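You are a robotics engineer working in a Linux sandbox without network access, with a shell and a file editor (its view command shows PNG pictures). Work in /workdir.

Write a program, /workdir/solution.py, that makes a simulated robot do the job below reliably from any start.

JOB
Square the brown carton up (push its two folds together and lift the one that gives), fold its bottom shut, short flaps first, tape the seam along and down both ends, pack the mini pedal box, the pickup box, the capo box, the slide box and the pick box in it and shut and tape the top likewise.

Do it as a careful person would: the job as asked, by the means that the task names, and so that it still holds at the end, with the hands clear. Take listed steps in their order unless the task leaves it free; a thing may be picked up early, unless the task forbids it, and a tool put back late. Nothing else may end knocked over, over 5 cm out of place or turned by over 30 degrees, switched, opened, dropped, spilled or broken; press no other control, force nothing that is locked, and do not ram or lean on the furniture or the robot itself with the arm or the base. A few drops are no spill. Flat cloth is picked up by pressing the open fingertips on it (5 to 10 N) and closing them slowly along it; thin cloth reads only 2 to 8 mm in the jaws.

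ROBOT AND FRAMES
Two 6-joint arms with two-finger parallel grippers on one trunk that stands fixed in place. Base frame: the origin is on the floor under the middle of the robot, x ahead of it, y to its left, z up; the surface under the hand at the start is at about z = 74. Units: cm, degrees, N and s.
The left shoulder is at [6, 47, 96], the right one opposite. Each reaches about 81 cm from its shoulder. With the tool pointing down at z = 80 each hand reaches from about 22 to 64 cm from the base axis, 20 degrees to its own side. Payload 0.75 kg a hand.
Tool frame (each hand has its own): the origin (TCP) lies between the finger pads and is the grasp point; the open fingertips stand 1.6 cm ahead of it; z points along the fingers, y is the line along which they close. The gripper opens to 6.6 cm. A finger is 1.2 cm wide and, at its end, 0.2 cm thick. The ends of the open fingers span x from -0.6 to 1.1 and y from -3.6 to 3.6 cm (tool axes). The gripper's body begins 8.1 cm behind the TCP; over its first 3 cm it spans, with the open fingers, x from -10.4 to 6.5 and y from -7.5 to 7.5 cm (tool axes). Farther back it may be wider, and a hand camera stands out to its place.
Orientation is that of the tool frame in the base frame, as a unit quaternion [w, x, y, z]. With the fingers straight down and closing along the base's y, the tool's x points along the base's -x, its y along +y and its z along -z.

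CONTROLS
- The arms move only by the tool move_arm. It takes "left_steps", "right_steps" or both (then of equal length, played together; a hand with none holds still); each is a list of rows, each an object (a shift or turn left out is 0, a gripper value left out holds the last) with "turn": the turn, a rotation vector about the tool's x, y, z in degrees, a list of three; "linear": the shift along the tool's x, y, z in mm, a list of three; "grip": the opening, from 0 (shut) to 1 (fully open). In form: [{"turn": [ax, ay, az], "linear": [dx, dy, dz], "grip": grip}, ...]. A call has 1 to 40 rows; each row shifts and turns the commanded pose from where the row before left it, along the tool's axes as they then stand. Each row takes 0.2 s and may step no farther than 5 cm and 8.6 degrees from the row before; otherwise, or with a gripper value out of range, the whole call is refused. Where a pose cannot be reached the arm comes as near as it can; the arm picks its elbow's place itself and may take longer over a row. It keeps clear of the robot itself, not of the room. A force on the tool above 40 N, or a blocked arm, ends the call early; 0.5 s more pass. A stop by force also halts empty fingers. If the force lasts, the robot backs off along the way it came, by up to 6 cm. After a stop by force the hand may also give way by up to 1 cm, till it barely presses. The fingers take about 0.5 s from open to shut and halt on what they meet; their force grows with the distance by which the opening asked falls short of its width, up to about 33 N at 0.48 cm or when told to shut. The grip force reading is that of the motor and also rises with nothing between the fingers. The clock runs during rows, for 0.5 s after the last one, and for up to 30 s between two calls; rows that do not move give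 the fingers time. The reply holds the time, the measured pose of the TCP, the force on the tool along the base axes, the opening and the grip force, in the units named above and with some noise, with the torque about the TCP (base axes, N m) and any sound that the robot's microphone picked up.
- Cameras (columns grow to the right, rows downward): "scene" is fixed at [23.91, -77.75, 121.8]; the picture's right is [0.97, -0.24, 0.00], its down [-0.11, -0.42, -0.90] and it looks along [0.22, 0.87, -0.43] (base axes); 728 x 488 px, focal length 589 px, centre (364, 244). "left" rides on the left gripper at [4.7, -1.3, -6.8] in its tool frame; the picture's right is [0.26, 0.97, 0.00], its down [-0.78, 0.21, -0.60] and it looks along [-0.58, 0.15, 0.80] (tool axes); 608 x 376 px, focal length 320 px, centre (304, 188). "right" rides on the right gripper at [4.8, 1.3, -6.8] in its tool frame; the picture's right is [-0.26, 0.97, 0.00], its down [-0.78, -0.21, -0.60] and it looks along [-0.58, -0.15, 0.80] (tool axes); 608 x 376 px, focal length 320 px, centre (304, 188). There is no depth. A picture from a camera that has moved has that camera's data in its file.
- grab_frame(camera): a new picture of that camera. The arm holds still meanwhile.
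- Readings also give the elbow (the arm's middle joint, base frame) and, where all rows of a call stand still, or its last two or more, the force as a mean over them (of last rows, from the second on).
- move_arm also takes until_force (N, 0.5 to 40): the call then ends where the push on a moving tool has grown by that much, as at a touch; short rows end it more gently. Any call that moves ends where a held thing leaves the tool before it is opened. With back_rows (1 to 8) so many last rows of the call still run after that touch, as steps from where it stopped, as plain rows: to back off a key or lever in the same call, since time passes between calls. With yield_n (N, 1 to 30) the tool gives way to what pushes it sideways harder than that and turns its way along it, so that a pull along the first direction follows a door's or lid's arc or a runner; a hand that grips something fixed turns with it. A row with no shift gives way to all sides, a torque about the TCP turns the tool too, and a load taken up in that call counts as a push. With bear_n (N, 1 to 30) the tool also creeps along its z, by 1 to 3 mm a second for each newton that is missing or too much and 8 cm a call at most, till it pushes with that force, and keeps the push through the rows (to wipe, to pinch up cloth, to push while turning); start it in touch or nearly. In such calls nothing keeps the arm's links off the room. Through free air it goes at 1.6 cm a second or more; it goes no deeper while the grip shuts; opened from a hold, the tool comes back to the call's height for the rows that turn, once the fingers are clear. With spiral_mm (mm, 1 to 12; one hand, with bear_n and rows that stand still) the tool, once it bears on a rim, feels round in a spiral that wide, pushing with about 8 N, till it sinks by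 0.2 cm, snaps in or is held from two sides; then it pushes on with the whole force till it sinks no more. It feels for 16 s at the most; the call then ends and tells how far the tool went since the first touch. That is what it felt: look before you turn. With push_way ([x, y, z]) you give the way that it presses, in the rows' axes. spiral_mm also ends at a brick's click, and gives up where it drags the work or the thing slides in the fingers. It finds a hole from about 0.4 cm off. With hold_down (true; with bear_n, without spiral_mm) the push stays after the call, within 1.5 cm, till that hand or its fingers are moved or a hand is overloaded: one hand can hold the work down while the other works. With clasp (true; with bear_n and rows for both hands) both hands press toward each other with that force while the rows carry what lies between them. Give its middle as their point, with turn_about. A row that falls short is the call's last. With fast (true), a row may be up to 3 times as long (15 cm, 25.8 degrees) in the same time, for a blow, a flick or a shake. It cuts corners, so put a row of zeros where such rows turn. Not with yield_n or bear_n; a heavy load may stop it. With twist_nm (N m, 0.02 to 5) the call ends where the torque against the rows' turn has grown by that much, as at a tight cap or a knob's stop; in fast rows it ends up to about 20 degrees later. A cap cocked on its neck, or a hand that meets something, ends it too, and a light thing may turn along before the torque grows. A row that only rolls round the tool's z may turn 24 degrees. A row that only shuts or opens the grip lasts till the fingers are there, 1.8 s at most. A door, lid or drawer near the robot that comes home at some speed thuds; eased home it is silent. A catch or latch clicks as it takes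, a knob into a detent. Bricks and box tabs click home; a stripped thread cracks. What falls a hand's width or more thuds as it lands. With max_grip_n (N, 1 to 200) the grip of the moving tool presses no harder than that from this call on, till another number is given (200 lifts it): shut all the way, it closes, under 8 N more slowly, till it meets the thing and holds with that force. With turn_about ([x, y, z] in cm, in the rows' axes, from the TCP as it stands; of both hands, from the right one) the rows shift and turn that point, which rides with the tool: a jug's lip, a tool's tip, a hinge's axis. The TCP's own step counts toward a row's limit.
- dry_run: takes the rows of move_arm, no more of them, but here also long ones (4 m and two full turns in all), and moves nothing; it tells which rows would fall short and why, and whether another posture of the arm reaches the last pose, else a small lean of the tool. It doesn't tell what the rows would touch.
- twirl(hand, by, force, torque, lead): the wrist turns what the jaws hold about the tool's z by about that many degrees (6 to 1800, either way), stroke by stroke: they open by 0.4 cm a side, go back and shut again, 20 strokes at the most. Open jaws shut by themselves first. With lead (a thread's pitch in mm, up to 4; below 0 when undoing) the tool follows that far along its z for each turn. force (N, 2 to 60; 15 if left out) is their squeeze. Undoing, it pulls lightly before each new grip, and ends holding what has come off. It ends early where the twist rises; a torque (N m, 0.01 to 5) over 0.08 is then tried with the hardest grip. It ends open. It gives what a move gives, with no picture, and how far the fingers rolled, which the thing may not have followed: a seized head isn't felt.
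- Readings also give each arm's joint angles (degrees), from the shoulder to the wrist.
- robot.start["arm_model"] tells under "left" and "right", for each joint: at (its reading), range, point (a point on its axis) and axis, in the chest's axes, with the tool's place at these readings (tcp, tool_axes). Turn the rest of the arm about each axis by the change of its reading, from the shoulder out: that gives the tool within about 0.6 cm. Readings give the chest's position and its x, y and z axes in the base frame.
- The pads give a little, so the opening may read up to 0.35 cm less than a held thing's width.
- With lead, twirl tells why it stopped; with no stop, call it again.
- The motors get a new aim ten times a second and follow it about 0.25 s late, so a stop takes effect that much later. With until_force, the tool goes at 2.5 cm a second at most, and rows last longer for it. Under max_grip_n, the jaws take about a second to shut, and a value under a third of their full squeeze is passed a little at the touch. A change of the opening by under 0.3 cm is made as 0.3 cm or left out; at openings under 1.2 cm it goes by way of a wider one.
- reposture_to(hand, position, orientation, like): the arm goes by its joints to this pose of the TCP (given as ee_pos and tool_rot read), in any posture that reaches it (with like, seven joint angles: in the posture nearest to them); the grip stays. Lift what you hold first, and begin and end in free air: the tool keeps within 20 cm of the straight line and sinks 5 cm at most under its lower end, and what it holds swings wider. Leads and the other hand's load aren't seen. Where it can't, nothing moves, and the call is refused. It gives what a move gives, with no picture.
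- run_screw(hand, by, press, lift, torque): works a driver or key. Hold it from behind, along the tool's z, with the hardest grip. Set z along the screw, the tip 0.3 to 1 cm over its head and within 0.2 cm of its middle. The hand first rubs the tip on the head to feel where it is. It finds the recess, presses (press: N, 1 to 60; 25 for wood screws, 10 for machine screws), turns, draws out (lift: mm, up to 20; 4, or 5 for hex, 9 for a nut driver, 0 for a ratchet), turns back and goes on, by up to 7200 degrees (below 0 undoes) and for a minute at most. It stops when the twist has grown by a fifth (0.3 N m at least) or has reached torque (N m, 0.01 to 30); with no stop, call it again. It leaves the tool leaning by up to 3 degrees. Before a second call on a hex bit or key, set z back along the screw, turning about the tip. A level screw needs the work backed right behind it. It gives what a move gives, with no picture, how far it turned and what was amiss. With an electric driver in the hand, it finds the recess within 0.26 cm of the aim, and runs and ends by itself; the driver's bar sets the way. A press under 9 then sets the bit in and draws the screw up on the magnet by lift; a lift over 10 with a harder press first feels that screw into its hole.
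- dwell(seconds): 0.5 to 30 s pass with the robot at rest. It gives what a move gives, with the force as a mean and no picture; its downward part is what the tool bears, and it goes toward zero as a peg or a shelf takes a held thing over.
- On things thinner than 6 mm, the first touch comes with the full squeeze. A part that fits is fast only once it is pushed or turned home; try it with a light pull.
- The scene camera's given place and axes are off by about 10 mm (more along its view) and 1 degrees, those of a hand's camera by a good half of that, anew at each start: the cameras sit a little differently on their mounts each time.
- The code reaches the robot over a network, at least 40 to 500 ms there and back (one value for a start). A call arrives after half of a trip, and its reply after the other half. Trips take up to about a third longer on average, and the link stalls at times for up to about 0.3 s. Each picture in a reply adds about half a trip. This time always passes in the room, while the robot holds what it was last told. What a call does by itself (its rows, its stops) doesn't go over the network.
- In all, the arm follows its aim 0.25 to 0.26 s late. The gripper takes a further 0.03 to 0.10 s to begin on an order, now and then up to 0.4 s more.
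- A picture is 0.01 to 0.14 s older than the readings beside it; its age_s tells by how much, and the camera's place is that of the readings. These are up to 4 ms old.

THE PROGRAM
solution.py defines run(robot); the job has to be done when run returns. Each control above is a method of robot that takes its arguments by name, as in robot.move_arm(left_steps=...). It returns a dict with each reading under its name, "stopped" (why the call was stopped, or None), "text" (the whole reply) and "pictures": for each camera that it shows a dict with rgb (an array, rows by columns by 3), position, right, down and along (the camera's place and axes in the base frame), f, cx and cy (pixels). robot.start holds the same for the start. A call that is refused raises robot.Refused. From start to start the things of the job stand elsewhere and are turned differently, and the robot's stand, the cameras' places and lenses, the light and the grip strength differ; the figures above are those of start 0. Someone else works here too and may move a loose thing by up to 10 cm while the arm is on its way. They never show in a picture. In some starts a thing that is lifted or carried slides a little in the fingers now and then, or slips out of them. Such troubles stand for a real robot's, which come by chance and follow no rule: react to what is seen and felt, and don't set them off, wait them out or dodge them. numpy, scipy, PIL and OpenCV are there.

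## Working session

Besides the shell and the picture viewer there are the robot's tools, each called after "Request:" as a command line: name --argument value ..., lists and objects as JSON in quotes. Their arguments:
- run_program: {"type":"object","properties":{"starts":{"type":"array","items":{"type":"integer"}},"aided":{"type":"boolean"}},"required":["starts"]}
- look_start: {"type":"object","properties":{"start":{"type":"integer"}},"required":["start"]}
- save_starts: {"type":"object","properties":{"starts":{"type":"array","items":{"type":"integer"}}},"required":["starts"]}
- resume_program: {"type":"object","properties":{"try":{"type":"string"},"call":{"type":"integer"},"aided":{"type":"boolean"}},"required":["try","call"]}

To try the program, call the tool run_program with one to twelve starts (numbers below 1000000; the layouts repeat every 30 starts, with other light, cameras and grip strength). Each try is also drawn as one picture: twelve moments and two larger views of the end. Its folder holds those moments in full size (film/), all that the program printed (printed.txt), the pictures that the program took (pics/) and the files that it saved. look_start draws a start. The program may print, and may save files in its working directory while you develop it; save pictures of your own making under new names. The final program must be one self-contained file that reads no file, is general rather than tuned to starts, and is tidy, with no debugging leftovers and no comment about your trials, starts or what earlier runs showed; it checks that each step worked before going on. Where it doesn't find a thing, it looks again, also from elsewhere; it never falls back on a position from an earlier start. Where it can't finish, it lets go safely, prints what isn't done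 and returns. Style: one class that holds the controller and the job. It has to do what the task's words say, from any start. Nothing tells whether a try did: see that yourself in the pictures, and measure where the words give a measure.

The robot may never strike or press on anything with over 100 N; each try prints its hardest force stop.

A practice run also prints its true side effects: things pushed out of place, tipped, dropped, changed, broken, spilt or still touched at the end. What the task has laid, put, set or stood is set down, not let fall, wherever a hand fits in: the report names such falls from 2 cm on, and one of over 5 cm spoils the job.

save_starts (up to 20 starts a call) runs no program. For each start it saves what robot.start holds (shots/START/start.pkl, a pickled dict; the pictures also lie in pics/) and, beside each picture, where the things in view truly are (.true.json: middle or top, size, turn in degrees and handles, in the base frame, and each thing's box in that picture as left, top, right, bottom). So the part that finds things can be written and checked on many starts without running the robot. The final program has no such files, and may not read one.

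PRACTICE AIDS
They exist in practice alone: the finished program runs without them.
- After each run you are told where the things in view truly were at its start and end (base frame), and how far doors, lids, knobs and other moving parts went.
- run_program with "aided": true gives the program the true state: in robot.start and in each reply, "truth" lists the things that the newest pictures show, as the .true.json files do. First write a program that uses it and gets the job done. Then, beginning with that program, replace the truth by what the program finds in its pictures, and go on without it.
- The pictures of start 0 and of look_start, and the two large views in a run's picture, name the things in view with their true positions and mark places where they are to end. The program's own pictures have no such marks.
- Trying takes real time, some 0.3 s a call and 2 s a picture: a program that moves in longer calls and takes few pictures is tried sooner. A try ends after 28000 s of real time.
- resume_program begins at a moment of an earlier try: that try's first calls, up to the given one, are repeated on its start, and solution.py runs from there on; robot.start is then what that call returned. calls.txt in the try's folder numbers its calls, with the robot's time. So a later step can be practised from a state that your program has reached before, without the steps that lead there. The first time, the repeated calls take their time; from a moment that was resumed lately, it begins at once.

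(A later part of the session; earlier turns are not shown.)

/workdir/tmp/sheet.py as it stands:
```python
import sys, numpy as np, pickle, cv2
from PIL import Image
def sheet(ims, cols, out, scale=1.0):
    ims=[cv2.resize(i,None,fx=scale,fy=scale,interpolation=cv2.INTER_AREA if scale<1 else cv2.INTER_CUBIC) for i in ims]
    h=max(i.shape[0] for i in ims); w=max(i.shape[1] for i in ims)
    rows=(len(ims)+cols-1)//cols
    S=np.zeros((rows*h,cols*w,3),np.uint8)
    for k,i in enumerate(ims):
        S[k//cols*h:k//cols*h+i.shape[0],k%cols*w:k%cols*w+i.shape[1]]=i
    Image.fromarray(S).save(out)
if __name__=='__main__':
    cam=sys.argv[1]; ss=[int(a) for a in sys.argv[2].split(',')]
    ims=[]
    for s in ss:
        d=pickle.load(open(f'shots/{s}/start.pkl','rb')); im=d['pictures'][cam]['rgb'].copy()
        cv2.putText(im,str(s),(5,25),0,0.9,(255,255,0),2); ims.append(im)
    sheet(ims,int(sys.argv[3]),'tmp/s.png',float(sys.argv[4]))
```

```bash
cd /workdir && cat src/e_look.py; grep -n "BOXES = " -A12 src/b_things.py
```

```text
    # ------------------------------------------------------------ looking

    def calibrate(self):
        """Surveys the table, and finds the errors of the arms' readings from what the pictures have in common."""
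        shots = []
        for pair in SURVEY:
            self.travel({hand: vec(*q) for hand, q in zip(HANDS, pair)}, rest=1)
            shots += [self.picture(hand) for hand in HANDS]
        found = [features(shot) for shot in shots]
        for rough, blur in ((True, 20), (False, 2)):
            errors, points = adjust_bundle(shots, self.errors, *feature_tracks(shots, found, rough), blur)
            for hand in HANDS:
                self.aim[hand] = self.aim[hand] + (errors[hand] - self.errors[hand])[:6]
            self.errors = errors
            for shot in shots:
                self.place_shot(shot)
        return shots, points

    def survey(self):
        """Finds everything on the table, searching outward from the middle of the area where it may be."""
        shots, points = self.calibrate()
        away, yaw = grid(np.arange(0, 1, 0.005), np.arange(-2, 2.1, 0.5))
        self.table = SimpleNamespace(near=table_edge(shots, stand(15 + 20 * away, -15, TABLE, yaw)[:, 0], 90)[0],
                                     right=table_edge(shots, stand(45, 55 * away - 100, TABLE, 90 + yaw)[:, 0], 36)[1])
        self.leaflet = find_leaflet(shots, points)
        self.carton = lying_carton(stand(38, -16, TABLE, -90), 2)
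        self.carton = self.search('the carton', partial(self.find_carton, reach=24, swing=32), self.carton.frame, shots)
        self.gun = stand(42, -55, GUN_MIDDLE, 0)
        self.look_at_gun(shots)
        middle = shift(46, 20, TABLE)
        with suppress(Trouble):
            self.tray = self.search('the tray', partial(find_tray, guess=middle), middle, shots, ('left',))
        for name, kind in BOXES.items():
            self.boxes[name] = middle @ shift(0, 0, TRAY_FLOOR - TABLE + kind.size[2] / 2)
            self.look_at_box(name, shots)

    def look_at(self, place, hands, span=40, slants=(25, 40), faces=None, unlike=()):
        """Pictures of a place, from poses near to where the hands are.

        `faces` gives for each hand the normal of a face that it is to see; `unlike` are pictures not to take again.
        """
        moves = {}
        for hand in hands:
            def pose(bearing, slant, roll, reach, mount=self.mount[hand]):
                camera = shift(*place) @ lean(bearing, slant) @ turn('z', roll) @ turn('x', -7) @ shift(0, 0, -reach)
                return camera @ invert(mount)

            choices = grid(range(0, 360, 20), slants, range(0, 360, 30), (span, 1.2 * span))
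            tools = pose(*choices)
            eyes = origin(tools @ self.mount[hand])
            cost = norm(inverse(hand, tools) - self.aim[hand]) / 200 + choices[3] / span
            cost += sum(np.maximum(1 - norm(eyes - origin(shot.camera)) / 20, 0) for shot in unlike)
            cost += 2 * (1 - unit(eyes - place) @ faces[hand]) if faces else 0
            moves[hand] = Move(pose, choices, (), OPEN, cost)
        poses = self.plan('look', moves)
        self.travel({hand: poses[hand]()[0] for hand in hands}, dict.fromkeys(hands, OPEN), rest=1)
        return [self.picture(hand) for hand in hands]

    def search(self, what, find, guess, shots=(), first=HANDS, **view):
        """What `find` makes of the pictures at hand, or of new ones: of a guessed place, and then of the whole table."""
        found = find(shots) if shots else None
        shots, free = [], [hand for hand in HANDS if hand != self.holder]
        places = origin(guess), vec(38, -18, TABLE), vec(42, 12, TABLE), vec(42, -50, TABLE)
        looks = [(origin(guess), [hand for hand in first if hand in free])]
        looks += [(place, [hand]) for place in places for hand in free]
        for place, hands in looks:
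            if found is not None:
                break
            with suppress(NoRoom):
                shots = shots + self.look_at(place, hands, unlike=shots, **view)
                found = find(shots)
        if found is None:
            raise Trouble(f'{what} is not to be found')
        return found

    def carton_guesses(self, reach, swing):
        """What may have become of the carton, the likeliest first, with how far to search about each."""
        carton = self.carton
        yield carton, reach, swing
        shut = 90 in (carton.lower[0], carton.upper[0])
        if lying(carton) and not shut:
            for shear in (2, 30, 60, 90):
                yield lying_carton(ground_of(carton), shear), reach, swing
        x, y, _ = origin(carton.frame)
        ends = dict(upper=[0] * 4, lower=[90] * 4) if shut and not self.packed else dict(upper=carton.upper, lower=carton.lower)
        yield new_carton(stand(x, y, ON_BOTTOM if shut else ON_FLAPS, 0), **ends), 20, 90
        yield changed(lying_carton(stand(x, y, TABLE, -90), 90), **ends), 20, 90
        if shut and not self.packed:
            yield new_carton(stand(x, y, ON_FLAPS, -30), upper=[90] * 4), 20, 90

    def find_carton(self, shots, reach=12, swing=24):
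        around, fits = self.around('carton', *self.packed), []
        for guess, *extent in self.carton_guesses(reach, swing):
            fits.append(fit_carton(shots, guess, around, *extent))
            self.note('carton', fits[-1], shots)
            if likeness(shots, carton_solid(fits[-1]), around) > 0.2:
                return fits[-1]
        return fits[0] if rocked_likeness(shots, fits[0], around) > 0.26 else None

    def look_at_carton(self):
        self.place_carton(self.search('the carton', self.find_carton, self.carton.frame))

    def place_carton(self, carton):
        """Takes note of the carton's new state; the packed boxes have gone along with it."""
        for name in self.packed:
            self.boxes[name] = carton.frame @ invert(self.carton.frame) @ self.boxes[name]
        self.carton = carton

    def confirm(self, what, frame, agrees):
        """Stops if a glance does not agree with a thing's place, unless a good look has just settled that very doubt."""
        doubted = self.doubted.pop(what, None)
        if not agrees and (doubted is None or norm(origin(doubted) - origin(frame)) > 0.7):
            self.doubted[what] = frame
            raise Trouble(f'{what} seems to have moved')

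    def check_carton(self, shots):
        """Sees that pictures from close by agree with the carton's place."""
        shots = [halved(shot) for shot in shots]
        around = self.around('carton') + (moved(self.tool(self.holder), self.load.solid) if self.load else [])
        pivot = origin(ground_of(self.carton) if lying(self.carton) else self.carton.frame)
        steps = [vec(0, 0, 0)] + likely_shifts(shots, carton_solid(self.carton), around, pivot, 11, 8)
        found = [fit_walls(shots, self.carton, around, step) for step in steps]
        borne, shown = np.array([agreement(shots, carton_solid(carton), around) for carton in found]).T
        away = np.array([norm(origin(carton.frame) - origin(self.carton.frame)) > 1.3 for carton in found])
        self.note('check', borne, shown, away * 1)
        self.confirm('the carton', self.carton.frame,
                     shown[0] < 150 or (borne * ~away).max() > max(0.1 * shown[0], 0.7 * (borne * away).max()))

    def look_at_tape(self, end):
        """Sees whether the tape runs up one end, along the seam and down the other end.

        Glare can hide the tape; so each further pass of the gun excuses one place that still looks bare.
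        """
        shots = []
        self.look_at_gun()
        for _ in range(3):
            along, up = self.carton.frame[:3, 0], vec(0, 0, 1)
            shots += self.look_at(origin(self.carton.frame) + 3 * up, HANDS, slants=(30, 42, 54), unlike=shots,
                                  faces={'left': unit(up - along), 'right': unit(up + along)})
            self.place_carton(self.search('the carton', self.find_carton, self.carton.frame, shots))
            cells = taped_cells(shots, self.carton)
            self.note('cells', ''.join('. #'[int(cell) + 1] for cell in cells) + '|')
            if cells.min() > 0:
                break
        self.carton = self.with_flaps((0, 2), 90 if (cells[2:-2] > 0).sum() > 3 else 53)
        if (cells < 0).sum() < self.passes:
            self.taped.add(end)
            self.passes = 0

    def look_at_gun(self, shots=()):
        def find(shots):
            return find_gun(shots, self.gun, 45, self.around('gun', 'handle'))

        self.gun = self.search('the tape gun', find, self.gun, shots, ('right',), span=36, slants=(10, 25))
        self.note('gun')

    def look_at_held_gun(self):
        """Shows the gun to the left camera, to find how it sits in the fingers."""
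        def show(x, y, z, bearing, pitch):
            return stand(x, y, z, bearing) @ turn('y', pitch) @ invert(self.gun_in_hand)

        choices = grid((38, 44), (-30, -38), (103, 110), (0, 20, 40), (10, 30))
        show = self.plan('show the tape gun', {'right': Move(show, choices, (), 2.2, choices[2] / 20 - choices[1] / 40)})['right']
        self.travel({'right': show()[0]}, rest=1)
        gun, shots = self.tool('right') @ self.gun_in_hand, [self.picture('right')]
        faces = {'left': gun[:3, :3] @ vec(0, 0.6, 0.8)}
        for _ in range(3):
            shots += self.look_at(origin(gun @ shift(4)), ('left',), 32, (25, 40, 55), faces, shots)
            grip = find_grip(shots, self.tool('right'))
            if grip is not None:
                self.carry_gun(invert(grip))
                self.note('grip', shots)
                return
        raise Trouble('the tape gun does not sit well in the fingers')

    def find_box(self, shots, name, reach):
        """A box within reach of where it was: on the tray, on the table or in the carton."""
        around, height = self.around(name, 'tray'), BOXES[name].size[2] / 2
        around.append(block(shift(self.table.near - 10, 0, TABLE), 21, 300, 6))
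        frame = find_box(shots, name, self.boxes[name], reach, around)
        if frame is None:
            lowered = shift(0, 0, TRAY_FLOOR + height - self.boxes[name][2, 3]) @ self.boxes[name]
            frame = find_box(shots, name, lowered, reach, around)
        if frame is None:
            return None
        drop = np.arange(0, frame[2, 3] + 1 - TABLE, 0.02)
        under = self.around(name, *[other for other in BOXES if name not in self.packed or other not in self.packed])
        floor = frame[2, 3] + 0.6 - drop[np.argmax(distance(origin(shift(0, 0, 0.6 - drop) @ frame), under) < 0)]
        return fit_level(shots, box_solid(name), shift(0, 0, floor + height - frame[2, 3]) @ frame, around)

    def look_at_box(self, name, shots=()):
        first = ('left' if self.boxes[name][1, 3] > -8 else 'right',)
        self.boxes[name] = self.search(f'the {name}', partial(self.find_box, name=name, reach=55), self.boxes[name],
                                       shots, first, span=34, slants=(0, 12, 25))
        self.note('box', name)

    def check_box(self, name, shots):
        """Finds a box exactly, in pictures from close by."""
        frame = self.find_box(shots, name, 10)
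        self.note('close', name, frame)
        there = frame is not None and norm(step_between(self.boxes[name], frame) / (1, 1, 1, 6, 6, 6)) < 2.5
        self.confirm(f'the {name}', self.boxes[name], there)
        if there:
            self.boxes[name] = frame
6:BOXES = {
7-    'pickup box': SimpleNamespace(size=vec(9.2, 4.6, 3.2), colour=(175, 22, 0.3), spot=(6, -2.2, 0)),
8-    'slide box': SimpleNamespace(size=vec(7, 3.2, 3.2), colour=(3, 10, 0.52), spot=(-6, -2.4, 0)),
9-    'mini pedal box': SimpleNamespace(size=vec(10.2, 5.2, 4.4), colour=(24, 10, 0.66), spot=(-0.35, -1.9, 0)),
10-    'capo box': SimpleNamespace(size=vec(8, 3.8, 2.4), colour=(277, 25, 0.24), spot=(0, -1.9, 4.4)),
11-    'pick box': SimpleNamespace(size=vec(5.8, 3.6, 2), colour=(50, 9, 0.58), spot=(0, -1.9, 6.8))}
12-TRAY_FLOOR, TRAY_BLUE = TABLE + 0.4, (212, 25, 0.2)
13-TRAY = [block(shift(0, 0, 0.2), 32, 19, 0.4)] + [
14-    part for side in (1, -1) for part in (block(shift(15.7 * side, 0, 0.6), 0.6, 19, 1.2),
15-                                          block(shift(0, 9.2 * side, 0.6), 32, 0.6, 1.2))]
16-# The leaflet, from the middle of its foot: the sheet that leans back, the space under it, and the sheet's edges.
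17-SHEET = turn('y', -60) @ shift(15.2)
18-LEAFLET = [block(SHEET @ shift(0, 0, -4), 31.4, 43, 8), block(shift(13, 0, 5), 12, 43, 10)]
```

```bash
cd /workdir; ls runs/077_start181/pics | grep png | tr '\n' ' ' | cut -c1-1800; echo; sed -n 140,220p runs/077_start181/calls.txt | tr '\n' ';'
```

```text
000_left.png 000_right.png 000_scene.png 002_left.png 003_right.png 006_left.png 007_right.png 010_left.png 011_right.png 014_left.png 015_right.png 017_left.png 018_right.png 021_left.png 022_right.png 025_left.png 026_right.png 028_left.png 029_right.png 032_right.png 034_right.png 045_right.png 051_left.png 052_right.png 055_left.png 056_right.png 079_left.png 080_right.png 084_right.png 095_left.png 096_right.png 098_left.png 099_right.png 108_left.png 109_right.png 111_left.png 112_right.png 128_left.png 129_right.png 131_right.png 134_right.png 144_left.png 145_right.png 147_right.png 149_left.png 150_right.png 153_left.png 154_right.png 156_left.png 157_right.png 159_right.png 162_right.png 171_right.png 173_left.png 175_left.png 215_right.png 218_left.png 219_right.png 221_left.png 222_right.png 230_left.png 231_right.png 233_left.png 234_right.png 242_left.png 243_right.png 245_left.png 246_right.png 254_left.png 255_right.png 258_right.png 267_left.png 268_right.png 271_right.png 285_left.png 286_right.png 289_left.png 292_left.png 303_left.png 307_right.png 313_right.png 319_right.png 322_left.png 334_left.png 337_right.png 343_right.png 350_right.png 353_left.png 364_left.png 368_right.png 374_right.png 380_right.png 383_left.png 395_left.png 398_right.png 404_right.png 410_right.png 414_left.png 425_left.png 428_right.png 434_right.png 441_right.png 444_right.png 458_left.png 459_right.png 461_left.png 462_right.png 469_left.png 470_right.png 472_left.png 473_right.png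 489_left.png 490_right.png 492_right.png 495_right.png 504_right.png 506_left.png 508_left.png 543_right.png 546_left.png 547_right.png 

140 343.0 s move_arm;141 345.2 s move_arm;142 345.2 s grab_frame;143 348.9 s move_arm;144 349.0 s grab_frame;145 355.8 s move_arm;146 355.9 s grab_frame;147 358.9 s move_arm;148 361.7 s move_arm;149 363.9 s move_arm;150 365.6 s move_arm;151 367.0 s move_arm;152 368.4 s move_arm;153 370.4 s move_arm;154 373.6 s move_arm;155 375.6 s move_arm;156 376.9 s move_arm;157 379.5 s move_arm;158 381.5 s move_arm;159 384.9 s move_arm;160 387.6 s move_arm;161 391.4 s move_arm;162 392.8 s move_arm;163 396.0 s move_arm;164 397.6 s move_arm;165 400.7 s move_arm;166 405.1 s move_arm;167 406.5 s move_arm;168 409.7 s move_arm;169 411.4 s move_arm;170 413.0 s move_arm;171 415.0 s move_arm;172 417.0 s move_arm;173 420.8 s move_arm;174 424.5 s move_arm;175 426.7 s move_arm;176 435.4 s move_arm;177 436.4 s move_arm;178 442.2 s move_arm;179 444.4 s move_arm;180 445.7 s move_arm;181 447.9 s move_arm;182 448.0 s grab_frame;183 451.5 s move_arm;184 451.6 s grab_frame;185 451.7 s grab_frame;186 462.6 s move_arm;187 462.6 s grab_frame;188 462.7 s grab_frame;189 465.9 s move_arm;190 467.4 s move_arm;191 471.4 s move_arm;192 475.4 s move_arm;193 477.8 s move_arm;194 481.2 s move_arm;195 481.3 s grab_frame;196 481.4 s grab_frame;197 491.1 s move_arm;198 491.1 s grab_frame;199 491.2 s grab_frame;200 494.2 s move_arm;201 495.6 s move_arm;202 499.4 s move_arm;203 503.4 s move_arm;204 505.6 s move_arm;205 507.8 s move_arm;206 507.8 s grab_frame;207 508.0 s grab_frame;208 516.1 s move_arm;209 516.2 s grab_frame;210 516.2 s grab_frame;211 519.3 s move_arm;212 520.7 s move_arm;213 524.5 s move_arm;214 528.4 s move_arm;215 530.8 s move_arm;216 534.1 s move_arm;217 534.1 s grab_frame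;218 534.2 s grab_frame;219 541.9 s move_arm;220 548.0 s move_arm;
```

```bash
cd /workdir && cat src/d_control.py
```

```text
# How many balls of a hand may touch the work, and the clearance beyond which more is of no use.
TIP_BALLS, AMPLE = 16, 2.0
# How many candidate moves of each hand are paired up, and how often a step of the job is tried.
SHORTLIST, TRIES = 16, 14


def Move(pose, choices, course, opening, cost=0.0):
    """What a hand is to do: pose(*choices, *course) gives a path of tool frames for each choice."""
    return SimpleNamespace(pose=pose, choices=choices, course=course, opening=opening, cost=cost)


def at(poses, *course):
    """Each hand's frames for points of its course."""
    return {hand: pose(*course) for hand, pose in poses.items()}


def worth(room):
    """What so much clearance or slack is worth to the planner."""
    return np.minimum(room, AMPLE) + 10 * np.clip(room - 0.5, -0.5, 0)


class CartonPacker:
    """The controller of the two arms, and the job."""

    def __init__(self, robot):
        self.robot = robot
        self.reading = robot.start
        self.errors = {hand: np.zeros(12) for hand in HANDS}
        self.mount = {hand: invert(read_tool(hand, robot.start)) @ read_camera(robot.start['pictures'][hand])
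                      for hand in HANDS}
        self.command = {hand: read_tool(hand, robot.start) for hand in HANDS}
        self.aim = {hand: self.joints(hand) for hand in HANDS}
        self.drive = {hand: np.zeros(6) for hand in HANDS}
        self.opening = {hand: OPEN for hand in HANDS}
        # The hand that holds something; and of what it carries the names, the shape, and how to put it back.
        self.holder = self.load = None
        self.carton = self.gun = self.tray = self.leaflet = self.table = None
        self.gun_home = self.gun_in_hand = None
        self.boxes, self.toppled, self.doubted, self.cramped = {}, set(), {}, []
        self.taped, self.squeezes, self.passes, self.setbacks = set(), 0, 0, 0

    # ------------------------------------------------------------ the controller

    def joints(self, hand):
        """The true joint angles, from the last reading."""
        coarse, fine = read_joints(hand, self.reading), inverse(hand, read_tool(hand, self.reading))
        return (fine if np.abs(fine - coarse).max() < 0.3 else coarse) + self.errors[hand][:6]

    def tool(self, hand):
        return forward(hand, self.joints(hand))

    def aimed(self, hand):
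        return forward(hand, self.aim[hand])

    def behind(self, hand):
        """How far the tool stays from where it is aimed."""
        return norm(origin(self.tool(hand)) - origin(self.aimed(hand)))

    def width(self, hand):
        return self.reading[hand + '_grip_width']

    def command_for(self, hand, q, drive):
        """The frame to command so that the soft joints come to rest at q."""
        return forward(hand, q - self.errors[hand][:6] + lag(q, drive))

    def rows(self, hand, track):
        """Rows of move_arm along a track of joint angles, each with the state that it leads to."""
        command, q, drive = self.command[hand], self.aim[hand], self.drive[hand]
        for goal in track:
            drive, q = np.clip(drive + (goal - q) / 0.15, -1, 1), goal
            step = step_between(command, self.command_for(hand, q, drive))
            step[:3] *= min(1, 4.95 / (norm(step[:3]) + 1e-9))
            step[3:] *= min(1, 8.5 / (norm(step[3:]) + 1e-9))
            command = command @ step_frame(step)
            yield {'linear': (step[:3] * 10).tolist(), 'turn': step[3:].tolist()}, (command, q, drive)

    def play(self, tracks, openings=None, rest=0, free=False, **feel):
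        """Runs joint tracks of equal length, and then `rest` rows that stand still.

        After a move through free air the commanded frames are reckoned anew from the readings.
        """
        openings = dict(openings or {})
        count = max([len(track) for track in tracks.values()], default=0)
        tracks = {hand: list(tracks.get(hand, [self.aim[hand]] * count)) for hand in {*tracks, *openings}}
        for hand, track in tracks.items():
            track += [track[-1] if track else self.aim[hand]] * rest
        self.opening.update(openings)
        if openings.get(self.holder):
            self.holder = self.load = None
        done, count = 0, count + rest
        while done < count:
            steps = {hand: list(self.rows(hand, track[done:done + 40])) for hand, track in tracks.items()}
            for hand, opening in openings.items():
                steps[hand][0][0]['grip'] = min(1.0, opening / OPEN)
            openings = {}
            try:
                self.reading = self.robot.move_arm(**{hand + '_steps': [row for row, _ in steps[hand]] for hand in steps}, **feel)
            except self.robot.Refused as refusal:
                raise Trouble(f'a move was refused: {refusal}') from refusal
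            stop, played = self.reading['stopped'], min(40, count - done)
            row = re.search(r'row (\d+)', stop or '')
            played = max(1, min(played, int(row.group(1)))) if row else played
            for hand in steps:
                self.command[hand], self.aim[hand], self.drive[hand] = steps[hand][played - 1][1]
            done += played
            if self.holder and self.width(self.holder) < 0.1:
                stop, self.holder, self.load = f'what the {self.holder} hand held has slipped out', None, None
            if stop:
                self.command = {hand: read_tool(hand, self.reading) for hand in HANDS}
                if 'left the tool' in stop:
                    count += 1
                    for track in tracks.values():
                        track.append(track[-1])
                    continue
            elif 'out of reach' in self.reading['text']:
                stop = 'a hand fell short of its aim'
                self.command.update({hand: read_tool(hand, self.reading) for hand in tracks})
            if stop:
                for hand in HANDS:
                    self.aim[hand], self.drive[hand] = self.joints(hand), np.zeros(6)
                raise Trouble(stop)
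        if free:
            for hand in tracks:
                self.command[hand] = self.command_for(hand, self.joints(hand), self.drive[hand])

    def follow(self, paths, step=1.2, swing=6.0, **options):
        """Takes the tools together through their waypoints, at most `step` cm and `swing` degrees a row."""
        paths = {hand: join(self.aimed(hand), path) for hand, path in paths.items()}
        stations, shares = np.linspace(0, 1, max(len(path) for path in paths.values())), []
        for start, end in zip(stations, stations[1:]):
            legs = [step_between(part_way(path, start), part_way(path, end)) for path in paths.values()]
            count = int(max(max(norm(leg[:3]) / step, norm(leg[3:]) / swing) for leg in legs) + 0.999) or 1
            shares += list(np.linspace(start, end, count + 1)[1:])
        frames = {hand: [part_way(path, share) for share in shares] for hand, path in paths.items()}
        for hand in paths:
            if slack(hand, np.array(frames[hand])) < -0.15:
                raise Trouble(f'the {hand} arm cannot follow its path')
        self.play({hand: inverse(hand, np.array(frames[hand])) for hand in paths}, **options)

    def grip(self, **openings):
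        self.play({}, openings, rest=3)

    def holds(self, hand, widths):
        return max(min(widths) - 0.5, 0.1) < self.width(hand) < max(widths) + 0.5

    def take_hold(self, hand, what, widths, *legs):
        """Brings the open fingers round a thing, leg by leg, and shuts them."""
        opening = self.opening[hand]
        for leg in legs:
            self.follow({hand: leg}, step=1.5, rest=1)
            if self.behind(hand) > 0.9:
                raise Trouble(f'a finger has run into {what}')
        self.grip(**{hand: 0})
        self.note('gripped', what, self.width(hand))
        if not self.holds(hand, widths):
            self.grip(**{hand: opening})
            raise Trouble(f'{what} is not between the fingers')
        self.holder = hand

    def carry(self, names, solid, put_back):
        """Takes note of a thing that goes with the holding hand, given in the tool's frame."""
        self.load = SimpleNamespace(names=names, solid=solid, points=outline(solid, 4), put_back=put_back)

    def wait(self, seconds):
        self.reading = self.robot.dwell(seconds=seconds)

    def picture(self, hand):
        """A new picture of a hand's camera, with the frames of the tool and the camera."""
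        picture = self.robot.grab_frame(camera=hand)['pictures'][hand]
        coarse, fine = read_joints(hand, self.reading), inverse(hand, read_camera(picture) @ invert(self.mount[hand]))
        shot = SimpleNamespace(hand=hand, rgb=picture['rgb'], focal=picture['f'], mount=self.mount[hand],
                               centre=vec(picture['cx'], picture['cy']) - 0.5, opening=self.width(hand),
                               joints=fine if np.abs(fine - coarse).max() < 1 else coarse)
        self.place_shot(shot)
        other = OTHER[hand]
        shot.free, shot.edges = free_view(shot, *arm_balls(other, self.joints(other), hand_balls(other, self.width(other)))), None
        return shot

    def place_shot(self, shot):
        shot.tool = forward(shot.hand, shot.joints + self.errors[shot.hand][:6])
        shot.camera = camera_frame(shot, self.errors[shot.hand])

    # ------------------------------------------------------------ the planner

    def solids(self):
        """What stands about, by name."""
        solids = {'table': [block(shift(60, 0, TABLE - 10), 200, 300, 20)], 'platform': PLATFORM}
        for name, frame, solid in (('gun', self.gun, GUN_HEAD), ('handle', self.gun, GUN_HANDLE),
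                                   ('tray', self.tray, TRAY), ('leaflet', self.leaflet, LEAFLET)):
            if frame is not None:
                solids[name] = moved(frame, solid)
        if self.carton is not None:
            solids['carton'] = carton_solid(self.carton)
        solids.update({name: moved(frame, box_solid(name)) for name, frame in self.boxes.items()})
        return {name: solid for name, solid in solids.items() if not self.load or name not in self.load.names}

    @property
    def packed(self):
        """The boxes that are in the carton."""
        return [name for name, frame in self.boxes.items() if self.carton.lower[0] == 90
                and (np.abs(origin(invert(self.carton.frame) @ frame)) < (HALF_LENGTH, HALF_WIDTH, 9)).all()]

    @property
    def daring(self):
        """Grows as a step fails again and again; plans then stray from the usual choice, and cut it finer."""
        return np.clip(self.setbacks - 1, 0, 4)

    @property
    def least_room(self):
        """The clearance that a plan needs; the balls that stand for a hand are a little larger than it."""
        return 0.1 - 0.2 * self.daring

    def around(self, *skip):
        return [part for name, solid in self.solids().items() if name not in skip for part in solid]

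    def balls(self, hand, opening=None, skip=()):
        """The balls of a hand, with the points of what it carries."""
        balls = hand_balls(hand, self.opening[hand] if opening is None else opening)
        if self.load and hand == self.holder and self.load.names[0] not in skip:
            return np.vstack([balls, np.pad(self.load.points, ((0, 0), (0, 1)))])
        return balls

    @staticmethod
    def clearance(hand, q, balls, solids):
        """How far an arm keeps from the solids, and from those that only its fingertips may touch."""
        centres, radii = arm_balls(hand, q, balls)
        low, high = centres.reshape(-1, 3).min(0), centres.reshape(-1, 3).max(0)
        nearest = np.full(q.shape[:-1], 9.0)
        for solid, first in zip(solids, (0, TIP_BALLS)):
            near = [(frame, half) for frame, half in solid
                    if norm(origin(frame) - np.clip(origin(frame), low, high)).min() < norm(half) + 8]
            nearest = np.minimum(nearest, (distance(centres[..., first:, :], near) - radii[first:]).min(-1))
        return nearest

    @staticmethod
    def apart(q, balls):
        """How far the two arms and their loads keep from each other, less the room that the robot insists on for each arm."""
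        (a, radii_a), (b, radii_b) = (arm_balls(hand, q[hand], balls[hand]) for hand in HANDS)
        radii_a, radii_b = (radii + (radii > 0) for radii in (radii_a, radii_b))
        squares = (a * a).sum(-1)[..., None] + (b * b).sum(-1)[..., None, :] - 2 * a @ np.swapaxes(b, -1, -2)
        return (np.sqrt(np.maximum(squares, 0)) - radii_a[:, None] - radii_b).min((-1, -2))

    def judge(self, hand, paths, opening, cost, mind_other, touch=(), skip=(), **instead):
        """The best candidate paths: for each its score, the least clearance or slack that it leaves, and its index.

        The fingertips may touch the solids named in `touch`, those in `skip` do not count, and
        further arguments replace solids by name. Hopeless candidates are not looked at closely.
        """
        solids = {name: solid for name, solid in {**self.solids(), **instead}.items() if name not in skip}
        groups = [[part for name in solids if (name in touch) == touched for part in solids[name]]
                  for touched in (False, True)]
        balls, other = self.balls(hand, opening, skip), OTHER[hand]
        cost = np.ravel(cost) + 0.5 * self.daring * np.random.default_rng(self.setbacks).random(len(paths))
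        rooms, best = slack(hand, paths), []
        rooms = np.minimum(rooms, 8 * rooms)
        for batch in np.array_split(np.argsort(cost - worth(rooms)), len(paths) * paths.shape[1] // 400 + 1):
            if not len(batch) or len(best) == SHORTLIST and worth(rooms[batch[0]]) - cost[batch[0]] < max(best[-1][0], -25):
                break
            q = inverse(hand, paths[batch])
            room = self.clearance(hand, q, balls, groups)
            if mind_other:
                room = np.minimum(room, self.apart({hand: q, other: self.aim[other]}, {hand: balls, other: self.balls(other)}))
            room = np.minimum(room.min(-1), rooms[batch])
            best = sorted(best + list(zip(worth(room) - cost[batch], room, batch)), reverse=True)[:SHORTLIST]
        return best

    def weigh(self, moves, mind_other=True, **options):
        """The best choice for the move of one hand, or for those of both together, and the room that it leaves."""
        paths = {hand: move.pose(*move.choices, *move.course) for hand, move in moves.items()}
        ranked = [self.judge(hand, paths[hand], move.opening, move.cost, mind_other and len(moves) == 1, **options)
                  for hand, move in moves.items()]
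        balls = {hand: self.balls(hand, move.opening) for hand, move in moves.items()}
        best = SimpleNamespace(score=-np.inf)
        for entries in itertools.product(*ranked):
            scores, rooms, indices = zip(*entries)
            if sum(scores) > best.score:
                q = {hand: inverse(hand, paths[hand][i]) for hand, i in zip(moves, indices)}
                gap = self.apart(q, balls).min() if len(moves) == 2 else AMPLE
                score = sum(scores) + worth(gap + 1) - AMPLE + min(worth(gap), 0)
                if score > best.score:
                    best = SimpleNamespace(score=score, room=min(*rooms, gap), poses={
                        hand: partial(move.pose, *[column[i] for column in move.choices])
                        for (hand, move), i in zip(moves.items(), indices)})
        return best

    def plan(self, purpose, *variants, **options):
        """For each hand, the function from points of its course to frames, in the best of the variants."""
        best = max((self.weigh(moves, **options) for moves in variants), key=lambda found: found.score)
        if best.room < self.least_room:
            raise NoRoom(f'there is no room to {purpose}')
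        return best.poses

    @staticmethod
    def joint_track(hand, stations, step=3.6, swing=7.5):
        """Joint angles from station to station, so close that each makes a row."""
        track = []
        for start, goal in zip(stations, stations[1:]):
            tools = forward(hand, start + (goal - start) * np.linspace(0, 1, 9)[:, None])
            change = invert(tools[:-1]) @ tools[1:]
            turned = np.degrees(np.arccos(np.clip(np.trace(change, axis1=1, axis2=2) / 2 - 1, -1, 1)))
            count = int(max(8 * norm(origin(change)).max() / step, 8 * turned.max() / swing,
                            np.abs(goal - start).max() / 9)) + 1
            track += list(start + (goal - start) * np.arange(1, count + 1)[:, None] / count)
        return np.array(track)

    def route(self, hand, goal, balls, other_q):
        """A clear track to a goal, by way of raised poses where need be, or None."""
        start, solids, other, legs = self.aim[hand], [self.around()], OTHER[hand], {}

        def room(q):
            return np.minimum(self.clearance(hand, q, balls, solids),
                              self.apart({hand: q, other: other_q}, {hand: balls, other: self.balls(other)}))

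        def stations(q):
            up, back, inward = grid((0, 7, 15, 26), (0, 8), (0, 12))
            home = unit((SHOULDER[hand] + vec(20, 0, 0) - origin(forward(hand, q))) * vec(1, 1, 0))
            tools = shift(inward * home[0], inward * home[1], up) @ forward(hand, q) @ shift(0, 0, -back)
            return [q] + list(inverse(hand, tools[1:][slack(hand, tools[1:]) > 0])[:, 0])

        def clear(a, b):
            key = (*a, *b)
            if key not in legs:
                track = self.joint_track(hand, [a, b], 2.0, 5.0)
                places = origin(forward(hand, track))
                need = np.minimum.reduce([np.full(len(track), 2.5)] + [
                    level + norm(places - place) / 6 for level, place in ends])
                legs[key] = (room(track) >= need).all()
            return legs[key]

        ends = [(room(q) - 0.4, origin(forward(hand, q))) for q in (start, goal)]
        ways = [[start, a, b, goal] for a in stations(start) for b in stations(goal)]
        ways += [[start, a, REST[hand], b, goal] for _, a, b, _ in ways]
        for way in sorted(ways, key=lambda way: norm(np.diff(way, axis=0) * vec(2, 2, 1.5, 1, 1, 0.7)).sum()):
            way = [start] + [b for a, b in zip(way, way[1:]) if b is not a]
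            if all(clear(a, b) for a, b in zip(way, way[1:])):
                return self.joint_track(hand, way)
        return None

    def travel(self, goals, openings=None, rest=0):
        """Takes the hands through free air to frames or to joint angles, together where they can."""
        goals = {hand: goal if goal.ndim == 1 else inverse(hand, goal) for hand, goal in goals.items()}
        balls = {hand: self.balls(hand, max(self.opening[hand], (openings or {}).get(hand, 0))) for hand in HANDS}
        for order in itertools.permutations(goals):
            where, tracks = dict(self.aim), {}
            for hand in order:
                tracks[hand] = self.route(hand, goals[hand], balls[hand], where[OTHER[hand]])
                if tracks[hand] is None:
                    break
                where[hand] = goals[hand]
            else:
                count = max(len(track) for track in tracks.values())
                even = {hand: track[np.minimum(np.arange(count), len(track) - 1)] for hand, track in tracks.items()}
                gaps = self.apart({**self.aim, **even}, balls)
                if len(tracks) == 1 or gaps.min() > min(3, gaps[-1] - 0.2):
                    return self.play(even, openings, rest, free=True)
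                for hand in order:
                    self.play({hand: tracks[hand]}, openings if hand == order[0] else None, rest, free=True)
                return None
        raise Trouble('there is no clear way for the ' + ' and '.join(goals) + ' hand')

    def park(self, *hands):
        self.travel({hand: REST[hand] for hand in hands})

    def back_off(self, hand):
        """Draws a hand straight away from whatever it is near."""
        def room(paths):
            q, balls = {**self.aim, hand: inverse(hand, paths)}, {each: self.balls(each) for each in HANDS}
            return np.minimum(self.clearance(hand, q[hand], balls[hand], [self.around()]), self.apart(q, balls))

        self.aim[hand] = self.joints(hand)
        self.command[hand] = self.command_for(hand, self.aim[hand], self.drive[hand])
        back, aside, bearing, up = grid((0, 4, 10), (0, 4), range(0, 360, 45), (0, 4, 10))
        back, aside, up = (length * vec(0.1, 0.3, 0.6, 1) for length in (back, aside, up))
        paths = shift(aside * cos(bearing), aside * sin(bearing), up) @ self.tool(hand) @ shift(0, 0, -back)
        score = np.minimum(room(paths), 4).sum(1) + 20 * np.minimum(slack(hand, paths), 0) - (back + 2 * aside + up)[:, -1] / 40
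        self.follow({hand: paths[score.argmax()]}, step=1.5, free=True)

    def begin(self, poses, opening, *course):
        """Takes the hands through free air to a point of their course at the carton, and sees that it is still there."""
        self.travel({hand: path[0] for hand, path in at(poses, *course).items()}, dict.fromkeys(poses, opening), rest=1)
        self.check_carton([self.picture(hand) for hand in poses])
```

```bash
cd /workdir && sed -n 108,140p runs/077_start181/calls.txt | tr '\n' ';'; echo; for s in 188 191; do ls runs/077_start$s/pics | grep png | sed 's/_left.png/l/;s/_right.png/r/' | tr '\n' ' '; echo; done; ls runs/076_start177/pics | grep png | sed 's/_left.png/l/;s/_right.png/r/' | tr '\n' ' '; cat runs/076_start177/printed.txt; cat tmp/v.py
```

```text
108 269.0 s move_arm;109 269.1 s grab_frame;110 271.1 s move_arm;111 272.5 s move_arm;112 275.2 s move_arm;113 276.8 s move_arm;114 280.4 s move_arm;115 281.8 s move_arm;116 287.0 s move_arm;117 290.2 s move_arm;118 290.3 s grab_frame;119 290.4 s grab_frame;120 294.8 s move_arm;121 294.8 s grab_frame;122 299.3 s move_arm;123 299.3 s grab_frame;124 299.4 s grab_frame;125 303.7 s move_arm;126 303.7 s grab_frame;127 303.8 s grab_frame;128 311.0 s move_arm;129 311.1 s grab_frame;130 311.2 s grab_frame;131 318.8 s move_arm;132 318.8 s grab_frame;133 323.0 s move_arm;134 323.1 s grab_frame;135 325.1 s move_arm;136 326.5 s move_arm;137 330.9 s move_arm;138 332.4 s move_arm;139 334.4 s move_arm;140 343.0 s move_arm;
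000l 000r 000_scene.png 002l 003r 006l 007r 010l 011r 014l 015r 017l 018r 021l 022r 025l 026r 028l 029r 032r 034r 046r 052l 053r 056l 057r 080l 081r 085r 095l 096r 099l 100r 108l 109r 112l 113r 129l 130r 132r 135r 145l 146r 148r 150l 151r 154l 155r 157l 158r 160r 163r 172r 174l 179l 218r 220l 221r 223l 224r 232l 233r 235l 236r 244l 245r 247l 248r 256l 257r 260r 269l 270r 273r 288l 289r 291l 294l 306l 309r 315l 316r 318l 322r 328r 334r 337l 349l 352r 358r 365r 368l 379l 382r 389r 395r 398l 409l 413r 419r 425r 428l 440l 443r 449r 455r 458r 472l 473r 475l 476r 484l 485r 488l 489r 513l 514r 516r 519r 528r 530l 540l 541r 548r 551l 552r 554l 555r 557l 558r 560r 563r 571r 573l 575l 611r 613l 614r 
000l 000r 000_scene.png 002l 003r 006l 007r 010l 011r 014l 015r 017l 018r 021l 022r 025l 026r 028l 029r 033r 035r 046r 052l 053r 056l 057r 081l 082r 086r 096l 097r 101l 102r 111l 112r 115l 116r 132l 133r 135r 138r 147r 149l 151l 190r 192l 193r 196l 197r 204l 205r 208l 209r 216l 217r 220l 221r 228l 229r 233r 242l 243r 246r 260l 261r 263l 266l 278l 281r 287r 294r 297l 309l 312r 318r 324r 328l 337l 338r 340l 343l 355l 358r 364r 371r 374l 385l 388r 395l 396r 398l 401r 407r 413r 416r 418l 420r 423l 434l 437r 444r 450r 453r 467l 468r 470l 471r 478l 479r 482l 483r 498l 499r 501r 504r 515l 516r 518r 520l 521r 523l 524r 526l 527r 529r 531r 540r 542l 544l 579r 581l 582r 
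000l 000r 000_scene.png 002l 003r 006l 007r 010l 011r 014l 015r 018l 019r 022l 023r 026l 027r 030l 031r 034r 036r 047r 053l 054r 058l 059r 082l 083r 087r 097l 098r 101l 102r 110l 111r 113l 114r 132l 133r 135r 138r 147r 149l 153l 194l 195r 197r 200l 201r 203l 204r 212l 213r 215l 216r 224l 225r 227l 228r 236l 237r 241r 249l 250r 254r 268l 269r 271l 274l 286l 288l 291r 298r 304r 307l 319l 322r 328r 335r 338l 349l 353r 359r 365r 368l 380l 382l 385r 391r 398r 401l 412l 416r 422r 428r 430r 433r 447l 448r 450l 451r 459l 460r 463l 464r 478l 479r 482r 485r 493r 495l 497l 535r 537l 538r While trying to tape the bottom: what the right hand held has slipped out.
The carton is packed and taped shut.
import sys, glob, numpy as np, cv2, os
from PIL import Image
sys.path.insert(0,'/workdir/tmp')
from sheet import sheet
cols=int(sys.argv[1]); sc=float(sys.argv[2]); fs=sys.argv[3:]
ims=[]
for f in fs:
    im=np.array(Image.open(f).convert('RGB')); cv2.putText(im,os.path.basename(f)[:-4],(5,20),0,0.6,(255,255,0),2); ims.append(im)
sheet(ims,cols,'/workdir/tmp/s.png',sc)
```

```bash
cd /workdir && for f in tmp/sol_076.py solution.py; do python3 - "$f" <<'E'
import sys,re
s=open(sys.argv[1]).read()
i=s.index('    def plan_tilt'); j=s.index('    def gun_aside')
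open('/tmp/part_'+sys.argv[1].replace('/','_'),'w').write(s[i:j])
E
done; diff /tmp/part_tmp_sol_076.py /tmp/part_solution.py; grep -l "slipped" runs/07[0-7]_start*/printed.txt | while read f; do echo $f; grep slipped $f; done; cd runs; python3 ../tmp/v.py 3 0.75 077_start181/pics/134_right.png 077_start181/pics/147_right.png 077_start181/pics/162_right.png 077_start188/pics/135_right.png 077_start188/pics/148_right.png 077_start188/pics/163_right.png 077_start191/pics/504_right.png 077_start191/pics/518_right.png 077_start191/pics/531_right.png
```

```text
runs/071_start105/printed.txt
While trying to pack the capo box: what the left hand held has slipped out.
While trying to pack the capo box: what the right hand held has slipped out.
runs/071_start109/printed.txt
While trying to pack the pickup box: what the left hand held has slipped out.
runs/075_start117/printed.txt
While trying to pack the mini pedal box: what the right hand held has slipped out.
runs/075_start118/printed.txt
While trying to pack the capo box: what the right hand held has slipped out.
runs/076_start159/printed.txt
While trying to pack the pickup box: what the left hand held has slipped out.
While trying to pack the capo box: what the left hand held has slipped out.
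runs/076_start177/printed.txt
While trying to tape the bottom: what the right hand held has slipped out.
runs/077_start181/printed.txt
While trying to tape the bottom: what the right hand held has slipped out.
runs/077_start188/printed.txt
While trying to tape the bottom: what the right hand held has slipped out.
runs/077_start191/printed.txt
While trying to pack the mini pedal box: what the left hand held has slipped out.
While trying to tape the top: what the right hand held has slipped out.
runs/077_start193/printed.txt
While trying to pack the capo box: what the left hand held has slipped out.
```

View /workdir/tmp/s.png

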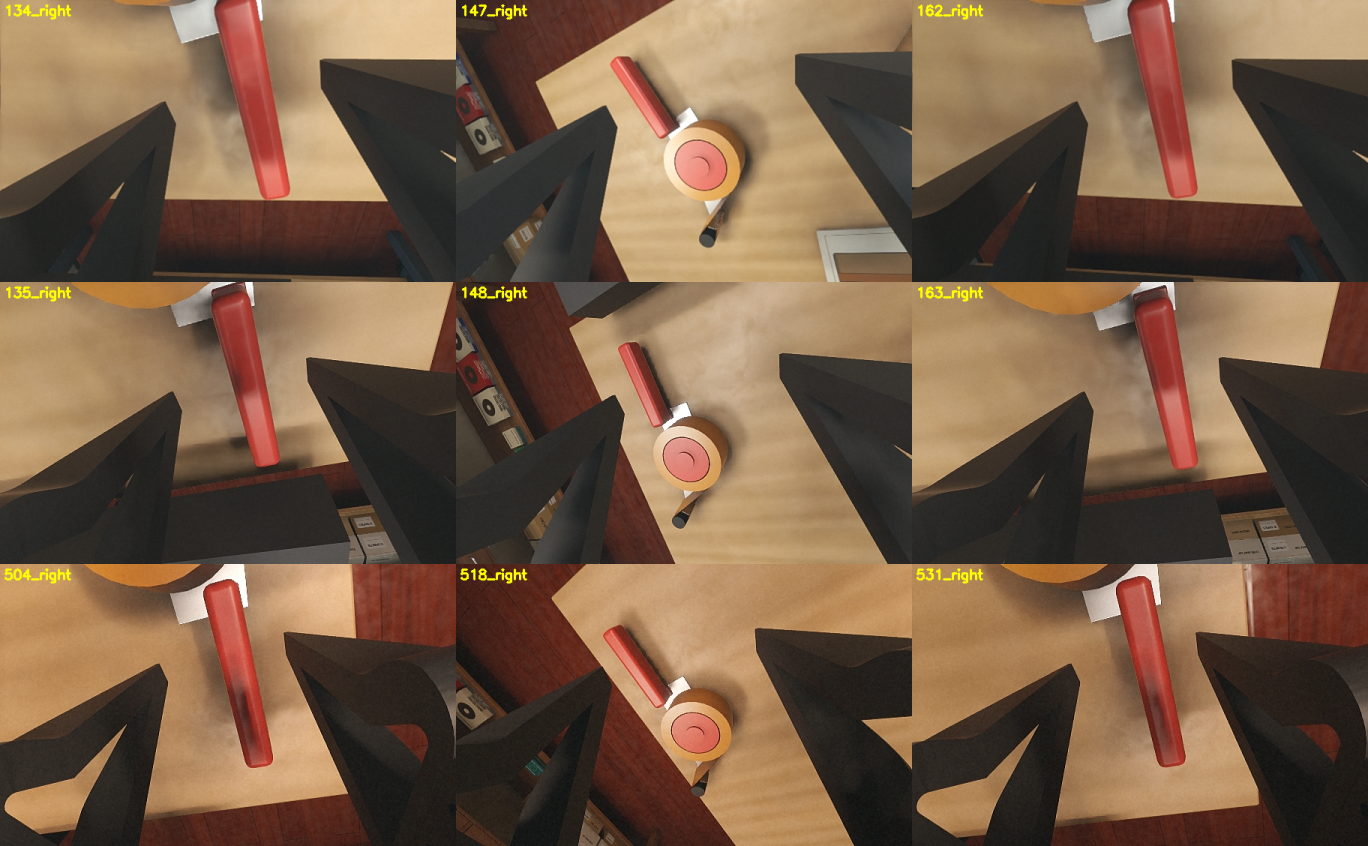

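```bash
cd /workdir/runs/077_start182/pics && python3 ../../../tmp/v.py 4 0.58 307_left.png 310_right.png 321_right.png 323_left.png 325_left.png 327_right.png 329_left.png 331_right.png 333_left.png 336_right.png 338_right.png 346_left.png 348_left.png 350_right.png 357_left.png 369_left.png 373_right.png 379_right.png 385_right.png 295_left.png
```

```text
(no output)
```

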